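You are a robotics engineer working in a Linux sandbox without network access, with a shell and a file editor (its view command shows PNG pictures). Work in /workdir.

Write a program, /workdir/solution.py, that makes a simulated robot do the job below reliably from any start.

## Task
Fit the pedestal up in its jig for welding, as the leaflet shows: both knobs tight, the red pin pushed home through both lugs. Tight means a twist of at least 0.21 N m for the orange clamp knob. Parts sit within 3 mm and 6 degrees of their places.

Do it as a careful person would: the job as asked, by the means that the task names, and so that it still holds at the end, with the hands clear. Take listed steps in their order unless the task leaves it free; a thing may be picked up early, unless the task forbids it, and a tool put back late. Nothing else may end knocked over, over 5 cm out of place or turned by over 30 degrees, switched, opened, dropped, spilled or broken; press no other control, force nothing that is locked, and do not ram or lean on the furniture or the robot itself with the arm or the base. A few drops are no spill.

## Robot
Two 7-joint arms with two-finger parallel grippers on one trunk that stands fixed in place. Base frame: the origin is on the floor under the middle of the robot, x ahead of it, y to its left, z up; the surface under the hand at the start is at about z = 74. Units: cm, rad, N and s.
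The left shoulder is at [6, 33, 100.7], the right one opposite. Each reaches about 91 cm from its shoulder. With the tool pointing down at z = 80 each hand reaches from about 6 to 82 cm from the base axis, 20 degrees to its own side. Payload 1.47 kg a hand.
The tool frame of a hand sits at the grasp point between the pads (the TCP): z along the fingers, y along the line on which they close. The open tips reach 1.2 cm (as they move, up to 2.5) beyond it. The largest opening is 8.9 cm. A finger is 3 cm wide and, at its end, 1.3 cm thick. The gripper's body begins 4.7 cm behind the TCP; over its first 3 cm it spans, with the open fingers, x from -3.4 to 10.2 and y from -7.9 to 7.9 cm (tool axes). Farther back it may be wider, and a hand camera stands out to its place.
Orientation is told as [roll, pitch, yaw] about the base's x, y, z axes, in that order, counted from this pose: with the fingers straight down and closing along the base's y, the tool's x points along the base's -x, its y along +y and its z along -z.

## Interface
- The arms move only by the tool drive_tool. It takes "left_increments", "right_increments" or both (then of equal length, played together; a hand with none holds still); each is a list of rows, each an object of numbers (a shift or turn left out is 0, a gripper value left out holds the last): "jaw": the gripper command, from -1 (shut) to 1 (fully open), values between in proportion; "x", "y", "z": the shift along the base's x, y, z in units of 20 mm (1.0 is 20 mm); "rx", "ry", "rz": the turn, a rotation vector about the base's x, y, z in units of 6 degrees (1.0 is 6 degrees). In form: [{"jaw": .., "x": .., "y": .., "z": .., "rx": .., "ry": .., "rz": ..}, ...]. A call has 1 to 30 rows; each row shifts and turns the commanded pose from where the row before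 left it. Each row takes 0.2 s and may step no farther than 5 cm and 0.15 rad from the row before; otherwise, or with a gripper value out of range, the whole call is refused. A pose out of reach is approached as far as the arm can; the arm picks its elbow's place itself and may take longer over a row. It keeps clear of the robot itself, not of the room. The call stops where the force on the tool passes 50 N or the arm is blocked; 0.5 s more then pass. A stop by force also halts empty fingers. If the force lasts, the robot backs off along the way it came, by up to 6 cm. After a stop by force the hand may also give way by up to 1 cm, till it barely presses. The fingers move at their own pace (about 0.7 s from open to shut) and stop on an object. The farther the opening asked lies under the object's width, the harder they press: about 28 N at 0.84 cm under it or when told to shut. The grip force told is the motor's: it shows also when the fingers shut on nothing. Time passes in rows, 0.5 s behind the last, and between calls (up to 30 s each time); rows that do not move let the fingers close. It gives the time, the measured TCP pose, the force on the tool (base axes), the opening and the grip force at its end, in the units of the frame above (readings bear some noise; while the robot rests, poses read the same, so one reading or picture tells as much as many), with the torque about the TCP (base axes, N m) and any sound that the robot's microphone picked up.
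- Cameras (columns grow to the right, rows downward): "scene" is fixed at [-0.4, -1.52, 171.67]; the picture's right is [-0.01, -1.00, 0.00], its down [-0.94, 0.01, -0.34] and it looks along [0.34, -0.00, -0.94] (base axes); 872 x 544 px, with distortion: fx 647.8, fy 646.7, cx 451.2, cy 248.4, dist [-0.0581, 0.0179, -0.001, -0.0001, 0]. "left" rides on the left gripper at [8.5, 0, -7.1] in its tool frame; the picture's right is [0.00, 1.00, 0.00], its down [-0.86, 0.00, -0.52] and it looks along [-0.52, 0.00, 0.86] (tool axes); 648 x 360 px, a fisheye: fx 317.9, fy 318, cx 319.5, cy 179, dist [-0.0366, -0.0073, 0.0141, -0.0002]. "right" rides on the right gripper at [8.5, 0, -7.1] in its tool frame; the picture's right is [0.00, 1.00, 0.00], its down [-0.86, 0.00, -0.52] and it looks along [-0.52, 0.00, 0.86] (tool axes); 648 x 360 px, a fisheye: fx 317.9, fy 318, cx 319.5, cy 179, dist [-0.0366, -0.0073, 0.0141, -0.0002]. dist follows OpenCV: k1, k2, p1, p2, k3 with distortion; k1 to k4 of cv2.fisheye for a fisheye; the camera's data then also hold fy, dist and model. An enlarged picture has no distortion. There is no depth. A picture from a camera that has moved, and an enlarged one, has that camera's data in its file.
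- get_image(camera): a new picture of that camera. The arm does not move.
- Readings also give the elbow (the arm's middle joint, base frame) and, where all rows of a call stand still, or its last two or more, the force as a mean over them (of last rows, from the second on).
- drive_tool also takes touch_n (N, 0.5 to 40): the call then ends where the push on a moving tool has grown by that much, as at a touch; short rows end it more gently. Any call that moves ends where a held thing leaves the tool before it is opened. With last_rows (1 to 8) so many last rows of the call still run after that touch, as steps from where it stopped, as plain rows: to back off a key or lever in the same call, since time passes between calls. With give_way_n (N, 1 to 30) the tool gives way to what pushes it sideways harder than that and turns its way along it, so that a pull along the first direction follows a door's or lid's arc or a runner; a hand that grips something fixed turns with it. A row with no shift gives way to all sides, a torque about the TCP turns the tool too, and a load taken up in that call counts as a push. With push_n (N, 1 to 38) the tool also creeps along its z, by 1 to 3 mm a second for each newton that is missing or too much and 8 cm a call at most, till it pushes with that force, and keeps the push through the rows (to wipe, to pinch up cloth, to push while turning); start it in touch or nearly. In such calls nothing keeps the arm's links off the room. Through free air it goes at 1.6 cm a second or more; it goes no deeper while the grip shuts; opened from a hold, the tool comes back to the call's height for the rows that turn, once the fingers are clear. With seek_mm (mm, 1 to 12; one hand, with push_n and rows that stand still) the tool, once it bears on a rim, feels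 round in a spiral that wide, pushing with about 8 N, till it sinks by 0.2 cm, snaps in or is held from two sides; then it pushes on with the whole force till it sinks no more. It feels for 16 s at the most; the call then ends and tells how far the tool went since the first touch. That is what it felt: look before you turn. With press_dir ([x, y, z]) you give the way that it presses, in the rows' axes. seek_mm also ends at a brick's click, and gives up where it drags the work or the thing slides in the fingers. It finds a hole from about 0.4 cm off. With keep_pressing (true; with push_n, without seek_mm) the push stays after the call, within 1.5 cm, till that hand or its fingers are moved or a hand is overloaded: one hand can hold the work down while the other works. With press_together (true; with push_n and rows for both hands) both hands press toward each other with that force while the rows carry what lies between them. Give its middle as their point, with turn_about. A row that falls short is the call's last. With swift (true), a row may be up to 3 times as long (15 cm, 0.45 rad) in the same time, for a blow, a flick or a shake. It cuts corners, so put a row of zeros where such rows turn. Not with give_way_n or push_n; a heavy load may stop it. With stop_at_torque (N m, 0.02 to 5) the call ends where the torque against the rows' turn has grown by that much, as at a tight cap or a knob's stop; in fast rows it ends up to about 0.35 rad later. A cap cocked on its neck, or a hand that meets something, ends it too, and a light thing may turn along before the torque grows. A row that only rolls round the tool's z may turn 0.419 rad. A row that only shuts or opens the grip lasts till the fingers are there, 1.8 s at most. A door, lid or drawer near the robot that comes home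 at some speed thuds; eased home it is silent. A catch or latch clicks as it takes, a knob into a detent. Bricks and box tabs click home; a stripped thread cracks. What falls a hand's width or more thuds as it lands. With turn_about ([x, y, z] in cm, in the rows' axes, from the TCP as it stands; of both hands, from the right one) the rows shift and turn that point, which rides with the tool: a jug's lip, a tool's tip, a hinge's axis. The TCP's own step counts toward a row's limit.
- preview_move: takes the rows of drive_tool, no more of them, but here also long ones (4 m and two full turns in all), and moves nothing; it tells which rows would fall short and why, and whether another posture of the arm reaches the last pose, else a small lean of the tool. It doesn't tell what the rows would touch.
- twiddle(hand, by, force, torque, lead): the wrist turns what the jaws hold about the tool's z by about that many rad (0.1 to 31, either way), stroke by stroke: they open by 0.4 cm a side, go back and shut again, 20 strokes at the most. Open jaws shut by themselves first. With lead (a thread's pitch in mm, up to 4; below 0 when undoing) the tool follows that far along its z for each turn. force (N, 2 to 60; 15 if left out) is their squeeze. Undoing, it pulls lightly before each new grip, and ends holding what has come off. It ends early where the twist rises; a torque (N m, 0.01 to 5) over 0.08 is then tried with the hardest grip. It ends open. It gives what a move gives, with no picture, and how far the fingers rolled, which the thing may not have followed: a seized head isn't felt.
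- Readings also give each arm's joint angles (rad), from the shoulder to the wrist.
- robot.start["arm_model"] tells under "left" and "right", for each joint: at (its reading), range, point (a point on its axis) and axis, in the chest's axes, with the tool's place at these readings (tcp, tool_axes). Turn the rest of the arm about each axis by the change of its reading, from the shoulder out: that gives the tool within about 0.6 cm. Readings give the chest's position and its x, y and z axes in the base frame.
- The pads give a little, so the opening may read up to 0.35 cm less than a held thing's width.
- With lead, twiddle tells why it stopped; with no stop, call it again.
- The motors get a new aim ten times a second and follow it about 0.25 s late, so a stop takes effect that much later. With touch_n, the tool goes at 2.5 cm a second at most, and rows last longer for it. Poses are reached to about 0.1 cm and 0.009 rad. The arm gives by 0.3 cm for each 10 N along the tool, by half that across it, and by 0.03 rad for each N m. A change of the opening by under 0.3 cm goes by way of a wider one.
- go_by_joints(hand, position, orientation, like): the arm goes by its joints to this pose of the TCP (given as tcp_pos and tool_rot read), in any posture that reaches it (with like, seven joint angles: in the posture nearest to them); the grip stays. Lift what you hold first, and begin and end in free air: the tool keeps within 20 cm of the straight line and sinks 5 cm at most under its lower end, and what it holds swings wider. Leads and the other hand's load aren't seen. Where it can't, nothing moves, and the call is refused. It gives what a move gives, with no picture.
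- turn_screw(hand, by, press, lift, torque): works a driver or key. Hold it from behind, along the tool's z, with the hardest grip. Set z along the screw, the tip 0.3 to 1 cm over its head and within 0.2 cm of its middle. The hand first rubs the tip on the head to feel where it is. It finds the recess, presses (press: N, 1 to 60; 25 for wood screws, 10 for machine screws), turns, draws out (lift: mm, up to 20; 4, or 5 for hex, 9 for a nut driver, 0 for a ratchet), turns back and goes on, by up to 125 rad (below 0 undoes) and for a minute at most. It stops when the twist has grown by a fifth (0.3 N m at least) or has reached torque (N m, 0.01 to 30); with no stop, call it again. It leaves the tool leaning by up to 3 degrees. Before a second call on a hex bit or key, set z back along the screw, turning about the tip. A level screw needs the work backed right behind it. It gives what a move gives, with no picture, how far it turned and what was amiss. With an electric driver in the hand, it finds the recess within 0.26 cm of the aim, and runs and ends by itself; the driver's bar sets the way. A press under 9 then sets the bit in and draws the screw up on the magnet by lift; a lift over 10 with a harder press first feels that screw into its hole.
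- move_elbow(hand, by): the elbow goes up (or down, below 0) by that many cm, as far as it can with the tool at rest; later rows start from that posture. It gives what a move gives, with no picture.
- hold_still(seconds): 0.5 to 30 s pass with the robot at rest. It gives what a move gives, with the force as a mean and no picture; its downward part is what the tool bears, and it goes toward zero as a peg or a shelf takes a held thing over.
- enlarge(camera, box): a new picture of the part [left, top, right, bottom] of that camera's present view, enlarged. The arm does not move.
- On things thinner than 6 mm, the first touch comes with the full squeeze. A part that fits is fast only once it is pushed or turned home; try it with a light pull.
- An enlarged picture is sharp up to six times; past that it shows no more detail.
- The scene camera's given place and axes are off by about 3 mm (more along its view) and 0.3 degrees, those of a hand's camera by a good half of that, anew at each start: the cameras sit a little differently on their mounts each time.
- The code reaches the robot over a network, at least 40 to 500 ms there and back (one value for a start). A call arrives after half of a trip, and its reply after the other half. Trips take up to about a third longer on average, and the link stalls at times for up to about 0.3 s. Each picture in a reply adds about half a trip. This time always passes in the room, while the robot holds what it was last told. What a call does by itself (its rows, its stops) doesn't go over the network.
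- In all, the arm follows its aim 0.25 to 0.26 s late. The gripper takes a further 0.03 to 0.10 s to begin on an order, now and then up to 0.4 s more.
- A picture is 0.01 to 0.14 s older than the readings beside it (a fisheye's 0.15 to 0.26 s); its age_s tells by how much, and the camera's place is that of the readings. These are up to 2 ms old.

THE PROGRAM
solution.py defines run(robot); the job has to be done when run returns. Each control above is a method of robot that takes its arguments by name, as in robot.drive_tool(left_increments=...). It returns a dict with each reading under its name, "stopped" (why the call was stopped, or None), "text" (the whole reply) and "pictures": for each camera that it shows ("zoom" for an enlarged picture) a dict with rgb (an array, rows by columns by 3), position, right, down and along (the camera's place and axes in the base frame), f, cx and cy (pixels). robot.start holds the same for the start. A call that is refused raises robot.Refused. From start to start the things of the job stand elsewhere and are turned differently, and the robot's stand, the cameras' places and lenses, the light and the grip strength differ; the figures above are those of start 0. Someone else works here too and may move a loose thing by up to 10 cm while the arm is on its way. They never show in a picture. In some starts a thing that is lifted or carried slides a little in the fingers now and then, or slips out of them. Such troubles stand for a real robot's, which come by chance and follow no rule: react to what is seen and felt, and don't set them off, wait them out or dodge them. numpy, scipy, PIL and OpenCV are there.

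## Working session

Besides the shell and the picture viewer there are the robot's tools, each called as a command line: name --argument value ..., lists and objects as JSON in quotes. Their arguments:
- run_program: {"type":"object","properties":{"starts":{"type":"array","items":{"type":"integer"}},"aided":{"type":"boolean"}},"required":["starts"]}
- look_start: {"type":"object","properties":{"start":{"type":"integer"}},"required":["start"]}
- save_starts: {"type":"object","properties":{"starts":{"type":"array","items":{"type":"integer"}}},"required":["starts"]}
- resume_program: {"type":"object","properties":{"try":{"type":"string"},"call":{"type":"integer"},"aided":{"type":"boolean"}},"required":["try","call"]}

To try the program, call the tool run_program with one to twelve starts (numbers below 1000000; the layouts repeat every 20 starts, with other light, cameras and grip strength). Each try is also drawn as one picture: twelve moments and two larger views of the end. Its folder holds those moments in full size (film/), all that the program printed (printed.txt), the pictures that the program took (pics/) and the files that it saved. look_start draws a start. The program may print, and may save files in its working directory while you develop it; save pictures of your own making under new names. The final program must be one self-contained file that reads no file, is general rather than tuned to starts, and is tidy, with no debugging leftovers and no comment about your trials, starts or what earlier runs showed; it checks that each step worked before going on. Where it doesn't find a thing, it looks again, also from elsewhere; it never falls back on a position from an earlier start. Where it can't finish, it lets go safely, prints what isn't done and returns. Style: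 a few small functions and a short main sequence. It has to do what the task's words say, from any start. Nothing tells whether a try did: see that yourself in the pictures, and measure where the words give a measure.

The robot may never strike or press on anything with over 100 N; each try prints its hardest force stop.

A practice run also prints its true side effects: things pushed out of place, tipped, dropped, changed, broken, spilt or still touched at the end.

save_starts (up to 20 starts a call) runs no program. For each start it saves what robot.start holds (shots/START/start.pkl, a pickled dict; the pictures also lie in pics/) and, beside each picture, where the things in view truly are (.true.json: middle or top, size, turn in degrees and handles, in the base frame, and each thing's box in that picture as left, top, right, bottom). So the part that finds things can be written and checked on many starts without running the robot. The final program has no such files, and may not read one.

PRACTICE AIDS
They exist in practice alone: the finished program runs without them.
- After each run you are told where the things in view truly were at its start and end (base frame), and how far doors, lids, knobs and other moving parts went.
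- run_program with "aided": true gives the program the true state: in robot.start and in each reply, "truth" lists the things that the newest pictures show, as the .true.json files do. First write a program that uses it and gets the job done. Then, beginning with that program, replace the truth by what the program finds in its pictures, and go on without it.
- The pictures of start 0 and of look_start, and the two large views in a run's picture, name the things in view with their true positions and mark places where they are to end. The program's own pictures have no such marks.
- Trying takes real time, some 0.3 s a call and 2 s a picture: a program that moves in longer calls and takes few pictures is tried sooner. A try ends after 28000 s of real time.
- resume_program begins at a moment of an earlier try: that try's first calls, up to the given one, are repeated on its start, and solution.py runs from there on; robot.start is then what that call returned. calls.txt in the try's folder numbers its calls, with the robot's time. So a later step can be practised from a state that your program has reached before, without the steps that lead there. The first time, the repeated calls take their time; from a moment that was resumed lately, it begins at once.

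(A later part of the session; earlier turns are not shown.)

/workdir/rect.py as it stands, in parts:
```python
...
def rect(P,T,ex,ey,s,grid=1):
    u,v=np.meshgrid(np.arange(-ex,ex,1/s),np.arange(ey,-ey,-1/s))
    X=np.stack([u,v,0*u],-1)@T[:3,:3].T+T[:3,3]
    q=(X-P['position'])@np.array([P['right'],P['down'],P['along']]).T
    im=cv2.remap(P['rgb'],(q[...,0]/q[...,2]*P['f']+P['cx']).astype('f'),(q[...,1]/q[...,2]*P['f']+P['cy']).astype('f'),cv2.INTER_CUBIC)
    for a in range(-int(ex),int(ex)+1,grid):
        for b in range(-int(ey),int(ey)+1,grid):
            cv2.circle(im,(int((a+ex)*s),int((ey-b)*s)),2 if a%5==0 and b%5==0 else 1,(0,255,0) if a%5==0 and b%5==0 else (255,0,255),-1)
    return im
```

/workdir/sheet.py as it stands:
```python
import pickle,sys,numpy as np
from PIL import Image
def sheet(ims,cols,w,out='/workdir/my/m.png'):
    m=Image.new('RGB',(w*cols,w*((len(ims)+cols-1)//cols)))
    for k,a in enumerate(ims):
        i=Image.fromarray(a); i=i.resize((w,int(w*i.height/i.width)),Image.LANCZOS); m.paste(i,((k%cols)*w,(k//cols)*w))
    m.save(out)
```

View /workdir/my/m.png

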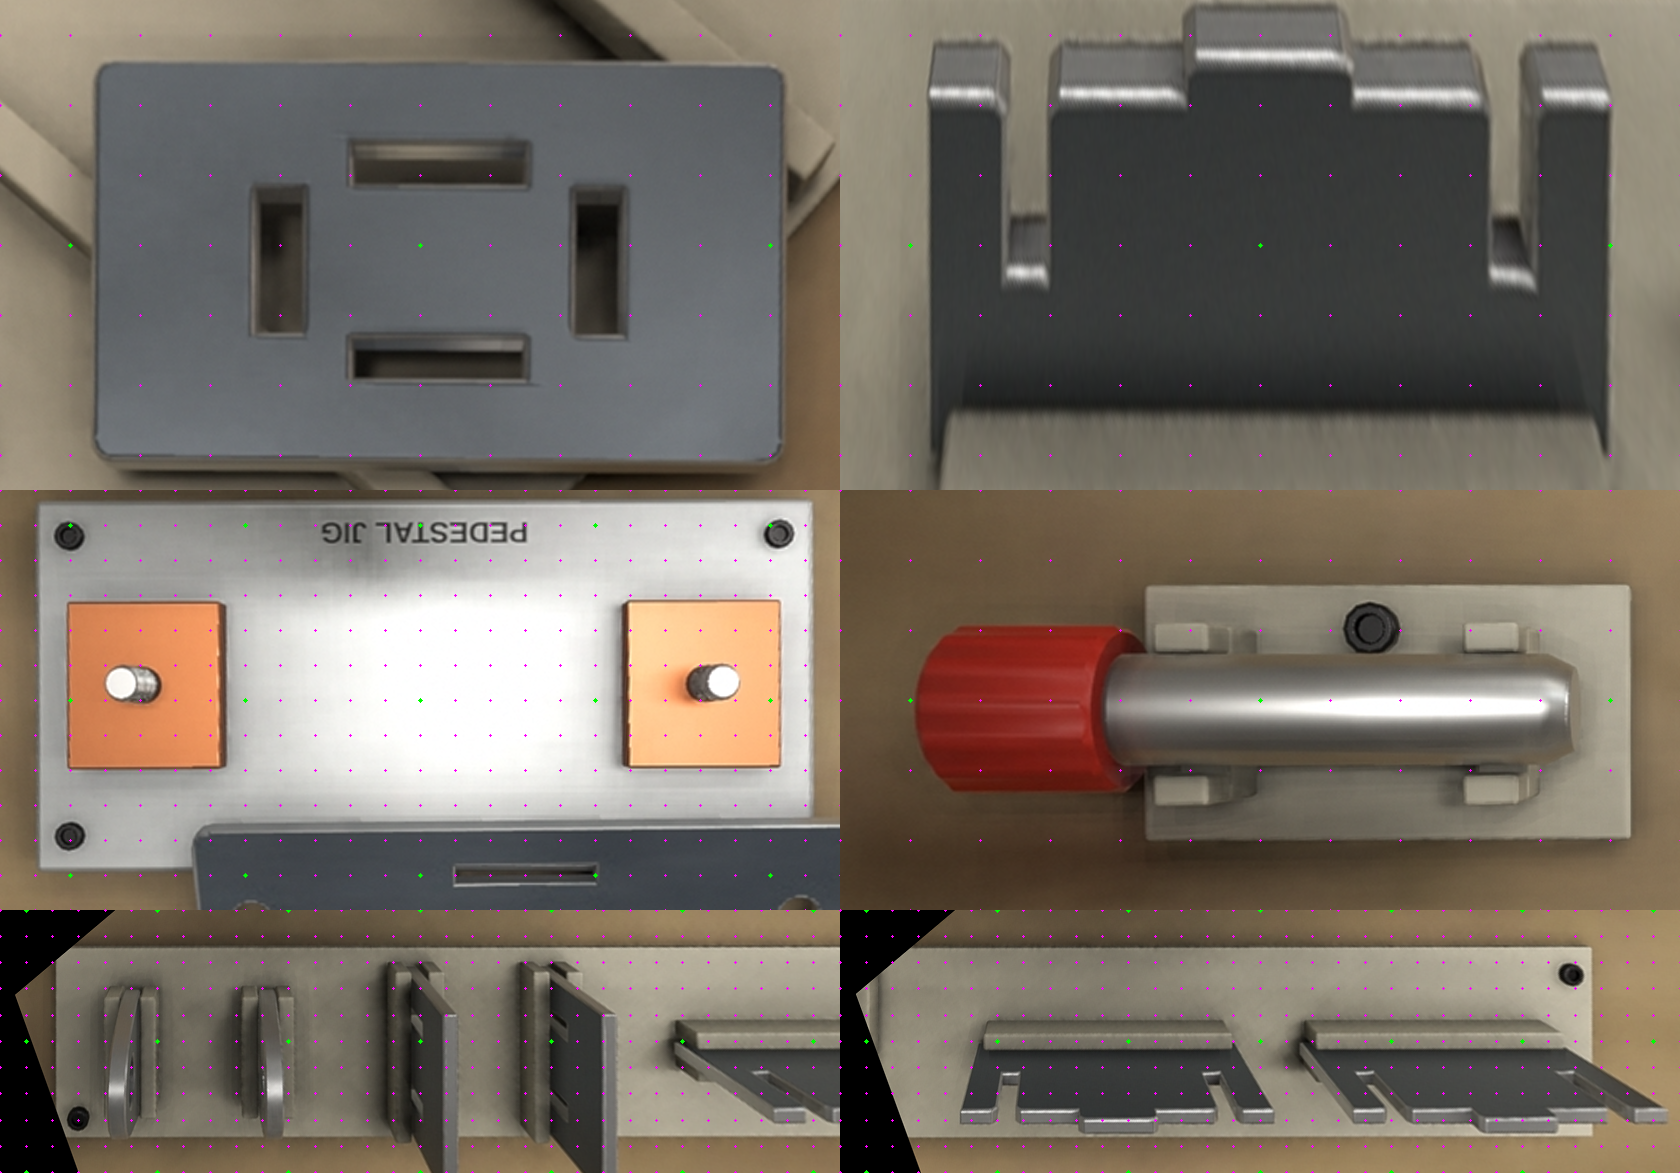

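```bash
mkdir -p /workdir/src; cd /workdir; cat > src/00_head.py <<'E'
"""Fits the pivot pedestal up in its jig. Lengths are in cm, angles in rad, poses are 4x4 matrices."""
import itertools
import math

import cv2
import numpy as np

cv2.setNumThreads(1)

HANDS = ("left", "right")
OTHER = {"left": "right", "right": "left"}
X, Y, Z = np.eye(3)
QUARTER = math.pi / 2
TABLE_Z = 74.0


class Trouble(Exception):
    """A step did not work."""


class Dropped(Trouble):
    """The part has left the fingers."""


# ---------------------------------------------------------------- poses

def rotation(vector):
    return cv2.Rodrigues(np.asarray(vector, float))[0]


def rotation_vector(matrix):
    half = np.array([matrix[2, 1] - matrix[1, 2], matrix[0, 2] - matrix[2, 0], matrix[1, 0] - matrix[0, 1]]) / 2
    sine, cosine = np.linalg.norm(half), (np.trace(matrix) - 1) / 2
    if cosine < -0.99:
        return cv2.Rodrigues(np.ascontiguousarray(matrix))[0].ravel()
    return half * math.atan2(sine, cosine) / max(sine, 1e-12)


def frame(position=(0, 0, 0), axes=np.eye(3)):
    pose = np.eye(4)
    pose[:3, :3], pose[:3, 3] = axes, position
    return pose


def shift(x=0.0, y=0.0, z=0.0):
    return frame((x, y, z))


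def turn(axis, angle):
    return frame(axes=rotation(np.asarray(axis) * angle))


def inverse(pose):
    return frame(-pose[:3, 3] @ pose[:3, :3], pose[:3, :3].T)


def transform(pose, points):
    return np.asarray(points) @ pose[:3, :3].T + pose[:3, 3]


def twist(step):
    """The pose for a shift and a rotation vector."""
    return frame(step[:3], rotation(step[3:]))


def offset(pose, other):
    """The shift and the rotation vector, in the axes of pose, that lead to other."""
    relative = inverse(pose) @ other
    return np.r_[relative[:3, 3], rotation_vector(relative[:3, :3])]


def unit(vector):
    return vector / np.maximum(np.linalg.norm(vector, axis=-1, keepdims=True), 1e-9)


def angle_between(a, b):
    return math.acos(np.clip(unit(a) @ unit(b), -1, 1))


def tipping(a, b):
    """The least rotation that takes direction a to direction b."""
    return rotation(unit(np.cross(a, b) + 1e-9) * angle_between(a, b))


DOWN = turn(Y, math.pi)


def tool_pose(position, angles):
    roll, pitch, yaw = angles
    return frame(position) @ turn(Z, yaw) @ turn(Y, pitch) @ turn(X, roll) @ DOWN


def tool_angles(pose):
    m = (pose @ DOWN)[:3, :3]
    return [math.atan2(m[2, 1], m[2, 2]), math.asin(np.clip(-m[2, 0], -1, 1)), math.atan2(m[1, 0], m[0, 0])]


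E
cat > src/10_shapes.py <<'E'
# ---------------------------------------------------------------- shapes

def rectangle(length, width, x=0.0, y=0.0, corner=0.0):
    signs = np.array([(1, 1), (-1, 1), (-1, -1), (1, -1)])
    centres = signs * (length / 2 - corner, width / 2 - corner) + (x, y)
    if not corner:
        return centres
    return np.vstack([arc(corner, k * QUARTER, (k + 1) * QUARTER, 5) + c for k, c in enumerate(centres)])


def arc(radius, begin, end, count):
    angles = np.linspace(begin, end, count)
    return radius * np.c_[np.cos(angles), np.sin(angles)]


def circle(diameter, x=0.0, y=0.0):
    return arc(diameter / 2, 0, 2 * math.pi, 25)[:-1] + (x, y)


def mirrored(half):
    """A closed outline from its right half, given from the bottom to the top."""
    half = np.asarray(half, float)
    return np.vstack([half, half[::-1] * (-1, 1)])


class Prism:
    """An outline with holes, drawn out along z. Knows its edges and the distance to any point."""

    def __init__(self, outline, low, high, holes=(), rims=(True, True), spacing=0.25):
        self.loops = [np.asarray(outline, float)] + [np.asarray(hole, float)[::-1] for hole in holes]
        self.low = np.r_[self.loops[0].min(0), low]
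        self.high = np.r_[self.loops[0].max(0), high]
        self.rims, self.spacing = rims, spacing
        self.field = None if len(outline) == 4 and not holes else self.distance_field()

    def distance_field(self, scale=40):
        size = np.ceil((self.high - self.low)[:2] * scale).astype(int) + 3
        mask = np.zeros(size[::-1], np.uint8)
        cv2.fillPoly(mask, [np.round((loop - self.low[:2]) * scale + 1).astype(np.int32) for loop in self.loops], 1)
        outside, inside = (cv2.distanceTransform(m, cv2.DIST_L2, 3) for m in (1 - mask, mask))
        return (outside - inside + mask) / scale, scale

    def distance(self, points):
        beyond = np.maximum(self.low - points, points - self.high)
        if self.field is not None:
            field, scale = self.field
            nearest = np.clip(points[..., :2], self.low[:2], self.high[:2])
            cell = np.round((nearest - self.low[:2]) * scale + 1).astype(int)
            flat = field[cell[..., 1], cell[..., 0]] + np.linalg.norm(points[..., :2] - nearest, axis=-1)
            beyond = np.stack([flat, beyond[..., 2]], -1)
        return np.linalg.norm(np.maximum(beyond, 0), axis=-1) + np.minimum(beyond.max(-1), 0)

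    def hides(self, points, eye):
        rays = eye - points + 1e-9
        a, b = (self.low - points) / rays, (self.high - points) / rays
        enter, leave = np.maximum(np.minimum(a, b).max(1), 0), np.minimum(np.maximum(a, b).min(1), 1)
        hidden = enter < leave
        along = enter[hidden, None] + (leave - enter)[hidden, None] * np.linspace(0.06, 0.94, 9)
        inside = self.distance(points[hidden, None] + rays[hidden, None] * along[..., None]) < -0.02
        hidden[hidden] = inside.any(1)
        return hidden

    def edges(self):
        """Rows of: point, direction, the normals of the two faces that meet there, whether it is a crease."""
        rows = []
        for loop in self.loops:
            sides = np.c_[np.roll(loop, -1, 0) - loop, np.zeros(len(loop))]
            lengths = np.linalg.norm(sides, axis=1)
            normals, starts = np.cross(unit(sides), Z), np.cumsum(lengths) - lengths
            for s in np.arange(self.spacing / 2, lengths.sum(), self.spacing):
                k = np.searchsorted(starts, s) - 1
                point = loop[k] + sides[k, :2] * (s - starts[k]) / lengths[k]
                for used, z, face in zip(self.rims, (self.low[2], self.high[2]), (-Z, Z)):
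                    if used:
                        rows.append(np.r_[point, z, unit(sides[k]), face, normals[k], 1])
            for k, point in enumerate(loop if self.rims[0] else ()):
                for z in np.arange(self.low[2] + self.spacing, self.high[2] - self.spacing / 2, self.spacing):
                    rows.append(np.r_[point, z, Z, normals[k - 1], normals[k], 0])
        return np.reshape(rows, (-1, 13))


def block(low, high):
    (x0, y0, z0), (x1, y1, z1) = low, high
    return Prism(rectangle(x1 - x0, y1 - y0, (x0 + x1) / 2, (y0 + y1) / 2), z0, z1, rims=(False, False))


class Shape:
    def __init__(self, *prisms):
        self.prisms = prisms
        self.edges = np.vstack([prism.edges() for prism in prisms])
        self.low = np.min([prism.low for prism in prisms], 0)
        self.high = np.max([prism.high for prism in prisms], 0)
        self.middle = (self.low + self.high) / 2
        self.radius = np.linalg.norm(self.high - self.low) / 2


def sheet(outline, thickness, holes=()):
    return Shape(Prism(outline, -thickness / 2, thickness / 2, holes, spacing=0.2))


BOTH = (-1, 1)
TOP_RIM = (False, True)
STUD_X, WEB_Y, RIB_X, LUG_X = 7.9, 1.4, 3.42, 2.3
PLATE, WEB_HEIGHT, TAB, EYE_HEIGHT, STUD_HEIGHT = 0.6, 5.0, 0.55, 2.5, 2.4
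PAD_Z, PITCH_MM = 2.4, 1.5

# Sheets lie in their xy plane, with y up once they stand. The knob's and the pin's z points to the head.
SHAPES = {
    "foot plate": sheet(rectangle(19.2, 5.8, corner=0.5), PLATE,
                        [rectangle(4.08, 0.66, y=s * WEB_Y) for s in BOTH] + [circle(1.12, s * STUD_X) for s in BOTH]),
    "top plate": sheet(rectangle(10.0, 5.8, corner=0.25), PLATE,
                       [rectangle(2.56, 0.66, y=s * WEB_Y) for s in BOTH]
                       + [rectangle(0.76, 2.16, x=s * LUG_X) for s in BOTH]),
    "web": sheet(mirrored([(1.81, -TAB), (1.96, -0.4), (1.96, 0), (4.8, 0), (4.8, 5), (3.9, 5), (3.75, 4.85),
                           (3.75, 2.45), (3.09, 2.45), (3.09, 4.85), (2.94, 5), (1.2, 5), (1.2, 5.4), (1.05, 5.55)]), 0.5),
    "rib": sheet(mirrored([(0.92, 0), (1.07, 0.15), (1.07, 2.55), (1.73, 2.55), (1.73, 0.15), (1.88, 0),
                           (2.9, 0), (2.9, 5)]), 0.5),
    "lug": sheet(mirrored(np.vstack([[(0.85, -TAB), (1, -0.4), (1, 0), (2.2, 0), (2.2, 0.7)],
                                     arc(1.8, 0.25, 1.44, 6) + (0, EYE_HEIGHT)])), 0.6, [circle(1.8, y=EYE_HEIGHT)]),
    "knob": Shape(Prism(circle(2.0), 0, 1.6, spacing=0.15), Prism(circle(3.16), 1.6, 3.2, spacing=0.15)),
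    "pin": Shape(Prism(circle(1.6), -6.2, 0, spacing=0.15), Prism(circle(1.2), -6.6, -6.2, spacing=0.15),
                 Prism(circle(2.36), 0, 2.2, spacing=0.15)),
    "jig": Shape(Prism(rectangle(22.6, 10.8), -PAD_Z, -1.0, rims=TOP_RIM),
                 *[Prism(rectangle(4.4, 4.8, s * STUD_X), -1.0, 0, rims=TOP_RIM, spacing=0.15) for s in BOTH],
                 *[Prism(circle(0.95, s * STUD_X), 0, STUD_HEIGHT, rims=(False, False)) for s in BOTH],
                 *[Prism(circle(0.85, s * 10.3, t * 4.4), -1.0, -0.7, rims=TOP_RIM) for s in BOTH for t in BOTH]),
}


class Thing:
    def __init__(self, kind, pose, shape=None):
        self.kind, self.pose, self.shape = kind, pose, shape or SHAPES[kind]

    def middle(self):
        return transform(self.pose, self.shape.middle)

    def distance(self, points):
        local = transform(inverse(self.pose), points)
        return np.min([prism.distance(local) for prism in self.shape.prisms], 0)

    def hides(self, points, eye):
        back = inverse(self.pose)
        points, eye = transform(back, points), transform(back, eye)
        return np.any([prism.hides(points, eye) for prism in self.shape.prisms], 0)

    def outline(self, eye, screens=()):
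        """The points and directions of the edges that show from eye."""
        edges = self.shape.edges
        rays = transform(inverse(self.pose), eye) - edges[:, :3]
        first, second = ((rays * edges[:, k:k + 3]).sum(1) > 0 for k in (6, 9))
        edges = edges[np.where(edges[:, 12] > 0, first | second, first != second)]
        points = transform(self.pose, edges[:, :3])
        shown = ~self.hides(points, eye)
        for thing in screens:
            if thing is not self:
                shown[shown] = ~thing.hides(points[shown], eye)
        return points[shown], edges[shown, 3:6] @ self.pose[:3, :3].T


E
cat > src/20_vision.py <<'E'
# ---------------------------------------------------------------- fitting shapes to pictures

class View:
    """An undistorted picture. mount is the camera's correction, shared by all its pictures."""

    def __init__(self, picture, mount, screens=()):
        self.rgb, self.mount, self.screens = picture["rgb"], mount, list(screens)
        self.given = frame(picture["position"], np.array([picture[k] for k in ("right", "down", "along")]).T)
        self.focal, self.centre = picture["f"], np.array([picture["cx"], picture["cy"]])
        image = cv2.GaussianBlur(np.log(self.rgb.astype(np.float32) + 30), (0, 0), 0.7)
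        gx, gy = (cv2.Scharr(image, cv2.CV_32F, *order, scale=1 / 32) for order in ((1, 0), (0, 1)))
        self.gradient = np.dstack([(gx * gx - gy * gy).mean(2), (2 * gx * gy).mean(2)])

    def pose(self):
        return self.given @ self.mount

    def eye(self):
        return self.pose()[:3, 3]

    def project(self, points):
        local = transform(inverse(self.pose()), points)
        depth = np.maximum(local[..., 2], 0.1)
        return local[..., :2] / depth[..., None] * self.focal + self.centre, depth

    def ray(self, pixels):
        flat = (np.asarray(pixels) - self.centre) / self.focal
        return unit(np.concatenate([flat, np.ones_like(flat[..., :1])], -1) @ self.pose()[:3, :3].T)

    def on_level(self, pixels, z):
        rays = self.ray(pixels)
        return self.eye() + rays * (z - self.eye()[2]) / np.minimum(rays[..., 2:], -0.05)

    def contains(self, pixels, border=3):
        return ((pixels > border) & (pixels < np.array(self.rgb.shape[1::-1]) - 1 - border)).all(-1)

    def contour(self, thing, screens=()):
        """The thing's edge points in this picture: place, pixel, depth and normal in the picture."""
        points, directions = thing.outline(self.eye(), self.screens + list(screens))
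        pixels, depth = self.project(points)
        along = self.project(points + 0.01 * directions)[0] - pixels
        keep = self.contains(pixels) & (np.linalg.norm(along, axis=1) > 0.002 * self.focal / depth)
        return points[keep], pixels[keep], depth[keep], unit(along[keep])[:, ::-1] * (1, -1)

    def strength(self, pixels, normals):
        """How strong an edge with these normals is at these pixels (one row of pixels for each normal)."""
        field = cv2.remap(self.gradient, pixels.astype(np.float32), None, cv2.INTER_LINEAR)
        nx, ny = normals.T[..., None]
        return np.sqrt(np.maximum(field[..., 0] * (nx * nx - ny * ny) + field[..., 1] * 2 * nx * ny, 0))

    def match(self, thing, reach, screens=()):
        """For each edge point: its place, the normal of the plane through eye and edge, the gap (cm) to the
        likeliest edge in the picture, that edge's weight, and the size of a pixel there."""
        points, pixels, depth, normals = self.contour(thing, screens)
        if not len(points):
            return points, points, depth, depth, depth
        size = depth / self.focal
        spread = np.hypot(reach / size, 0.7)
        step = max(0.5, np.median(spread) / 25)
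        steps = np.arange(-1, 1.001, 1 / math.ceil(2.5 * spread.max() / step)) * 2.5 * spread.max()
        profile = self.strength(pixels[:, None] + normals[:, None] * steps[:, None], normals)
        before, here, after = profile[:, :-2], profile[:, 1:-1], profile[:, 2:]
        weight = ((here > before) & (here >= after)) * here ** 2 / (here ** 2 + FAINT_EDGE ** 2)
        best = np.argmax(weight * here ** 0.25 * np.exp(-0.5 * (steps[1:-1] / spread[:, None]) ** 2), 1)
        before, here, after, weight = (a[np.arange(len(best)), best] for a in (before, here, after, weight))
        gap = steps[1:-1][best] + (steps[1] - steps[0]) * (after - before) / (2 * (2 * here - before - after) + 1e-9)
        slant = ((pixels - self.centre) * normals).sum(1) / self.focal
        return points, np.c_[normals, -slant] @ self.pose()[:3, :3].T, gap * size, weight, size


FAINT_EDGE = 0.015
ANY_POSE = (3, 3, 3, 0.4, 0.4, 0.4)
ON_TABLE = (3, 3, 0.3, 1e-4, 1e-4, 0.2)


def narrowing(reach):
    return [max(reach * 0.7 ** k, 0.03) for k in range(3 + math.ceil(math.log(0.03 / reach, 0.7)))]


def edge_equations(view, thing, reach, screens):
    """Weighted linear equations for the thing's and for the camera's step, and the gaps that they should close."""
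    points, planes, gaps, weight, size = view.match(thing, reach, screens)
    weight = np.sqrt(weight / (1 + (gaps / np.hypot(0.7 * reach, 0.4 * size)) ** 2) ** 2) / np.hypot(0.1, 2 * size)
    blocks = []
    for pose in (thing.pose, view.pose()):
        normals, arms = planes @ pose[:3, :3], transform(inverse(pose), points)
        blocks.append(np.c_[normals, np.cross(arms, normals)] * weight[:, None])
    return blocks[0], -blocks[1], gaps * weight


def fit(thing, views, reach, freedom=ANY_POSE, screens=(), expected=None):
    """Moves the thing onto the edges within reach, held to the expected pose with these standard deviations.
    Returns its support."""
    expected = thing.pose if expected is None else expected
    prior = np.diag(1 / np.asarray(freedom, float))
    for scale in narrowing(reach):
        rows, _, gaps = map(np.concatenate, zip(*[edge_equations(v, thing, scale, screens) for v in views]))
        rows, gaps = np.vstack([rows, prior]), np.r_[gaps, prior @ offset(thing.pose, expected)]
        thing.pose = thing.pose @ twist(np.linalg.solve(rows.T @ rows, rows.T @ gaps))
    return support(thing, views, screens)


def support(thing, views, screens=()):
    """The share of the thing's edges in sight that the pictures confirm."""
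    _, _, gaps, weight, size = map(np.concatenate, zip(*[view.match(thing, 0.03, screens) for view in views]))
    return (weight * np.exp(-0.5 * (gaps / np.hypot(0.04, 0.7 * size)) ** 2)).sum() / max(len(gaps), 40)


def calibrate(sights, mounts, screens=()):
    """Refines the cameras' mounts together with the poses of the things. sights: (thing, freedom, views)."""
    mounts = list(mounts)
    deviations = np.concatenate([freedom for _, freedom, _ in sights] + [[0.2] * 3 + [0.004] * 3] * len(mounts))
    for scale in narrowing(0.25) + [0.03] * 3:
        matrix = np.diag(1 / deviations ** 2)
        vector = matrix @ np.concatenate([np.zeros(6 * len(sights))] + [offset(m, np.eye(4)) for m in mounts])
        for k, (thing, _, views) in enumerate(sights):
            for view in views:
                camera = len(sights) + [m is view.mount for m in mounts].index(True)
                of_thing, of_camera, gaps = edge_equations(view, thing, scale, screens)
                rows = np.zeros((len(gaps), len(deviations)))
                rows[:, 6 * k:6 * k + 6], rows[:, 6 * camera:6 * camera + 6] = of_thing, of_camera
                matrix, vector = matrix + rows.T @ rows, vector + rows.T @ gaps
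        steps = np.linalg.solve(matrix, vector).reshape(-1, 6)
        for (thing, _, _), step in zip(sights, steps):
            thing.pose = thing.pose @ twist(step)
        for mount, step in zip(mounts, steps[len(sights):]):
            mount[:] = mount @ twist(step)


E
cat > off.py <<'E'
import pickle,glob,time
from sheet import sheet as contact
exec(''.join(open(f).read() for f in sorted(glob.glob('/workdir/src/[0-9]*.py'))))
np.set_printoptions(precision=3,suppress=True,linewidth=170)
def draw(view,things,screens=(),up=1,crop=None):
    im=cv2.resize(view.rgb,None,fx=up,fy=up,interpolation=cv2.INTER_CUBIC)
    allp=[]
    for t in things:
        p,px,d,n=view.contour(t,screens); _,_,g,w,s=view.match(t,.03,screens)
        ok=w*np.exp(-.5*(g/np.hypot(.04,.7*s))**2)>.5; allp.append(px)
        for (u,v),o in zip((px+.5)*up-.5,ok): cv2.circle(im,(int(u*16),int(v*16)),14,(0,255,0) if o else (255,0,255),-1,cv2.LINE_AA,4)
    if crop and len(allp[0]):
        p=np.vstack(allp)*up; c=(p.min(0)+p.max(0))/2; r=int((p.max(0)-p.min(0)).max()/2*crop)
        im=cv2.getRectSubPix(im,(2*r,2*r),tuple(map(float,c)))
    return im
E
cat > t1.py <<'E'
from off import *
for s in (0,7,13,16):
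    L=pickle.load(open(f'runs/005_start{s}/log.pkl','rb'))
    tr={t['name']:t for l in L for t in l['truth'] or []}; pin=np.array(tr['red gauge pin']['centre'])
    for mode in ('cam','tool'):
        M={h:np.eye(4) for h in HANDS}; V=[]
        for l in L:
            if l['tag']=='jig':
                v=View(l['pic'],M[l['hand']]); v.hand=l['hand']; v.tool=tool_pose(l['pos'],l['rot']); V.append(v)
        for h in HANDS:
            rel=[inverse(v.tool)@v.given for v in V if v.hand==h]; m=rel[0]@twist(np.mean([offset(rel[0],r) for r in rel],0))
            for v in V:
                if v.hand==h and mode=='tool': v.given=v.tool@m
        best=None
        for dx in(-4.5,-3.5,-2.5):
          for dy in (23.5,24.5,25.5):
            j=Thing('jig',frame([pin[0]+dx,pin[1]+dy,76.4])@turn(Z,QUARTER)); q=fit(j,V[:3],.8,ON_TABLE)
            if best is None or q>best[0]: best=q,j
        j=best[1]; q0=support(j,V); t=time.time(); calibrate([(j,ON_TABLE,V)],M.values()); t=time.time()-t
        print(s,mode,'%.2f %.2f %.1fs'%(q0,support(j,V),t),j.pose[:3,3]-[pin[0],pin[1],0],'%.2f'%np.degrees(np.arctan2(j.pose[1,0],j.pose[0,0])),*[offset(np.eye(4),m)*[1,1,1,57,57,57] for m in M.values()])
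        res=[]
        for v in V:
            k=Thing('jig',j.pose); fit(k,[v],.05,(1,1,1e-3,1e-4,1e-4,1e-4)); res.append(offset(j.pose,k.pose)[:2])
        print('   per-view rms',np.std(res,0))
        if s==7 and mode=='cam': contact([draw(v,[j],up=2,crop=1.05) for v in (V[0],V[2])],2,950)
E
python3 t1.py
```

```text
0 cam 0.45 0.75 1.0s [-3.45  23.965 76.308] 89.88 [ 0.001  0.163  0.066 -0.023 -0.11  -0.154] [ 0.023 -0.019  0.207  0.134 -0.14  -0.033]
   per-view rms [0.021 0.01 ]
0 tool 0.44 0.74 0.9s [-3.414 24.029 76.345] 89.80 [-0.03   0.187  0.088 -0.012 -0.085 -0.041] [-0.042 -0.001  0.222  0.146 -0.091  0.009]
   per-view rms [0.021 0.017]
7 cam 0.38 0.63 1.0s [-3.341 24.078 76.342] 90.15 [ 0.167  0.033  0.115 -0.134 -0.004  0.007] [-0.043 -0.032  0.267  0.066  0.052 -0.033]
   per-view rms [0.012 0.023]
7 tool 0.39 0.65 1.2s [-3.404 24.027 76.345] 90.11 [ 0.159  0.051  0.14  -0.059  0.018  0.038] [-0.061 -0.059  0.258  0.074  0.095  0.018]
   per-view rms [0.021 0.021]
13 cam 0.62 0.73 0.8s [-3.442 23.922 76.372] 90.17 [-0.009 -0.056  0.208  0.081 -0.051 -0.079] [ 0.07   0.054  0.098  0.036 -0.089 -0.059]
   per-view rms [0.017 0.007]
13 tool 0.57 0.73 0.8s [-3.414 24.007 76.295] 90.16 [ 0.002 -0.068  0.306  0.128 -0.097 -0.086] [ 0.078 -0.01   0.181 -0.047 -0.076 -0.073]
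   per-view rms [0.018 0.008]
16 cam 0.43 0.71 1.0s [-3.407 23.977 76.347] 90.09 [-0.068  0.013  0.381  0.026 -0.111 -0.109] [ 0.008 -0.043  0.147  0.05   0.147  0.054]
   per-view rms [0.008 0.008]
16 tool 0.44 0.72 1.0s [-3.393 24.049 76.31 ] 90.04 [-0.072 -0.007  0.594  0.032 -0.083 -0.097] [ 0.091 -0.111  0.092 -0.037  0.016  0.055]
   per-view rms [0.011 0.008]
```

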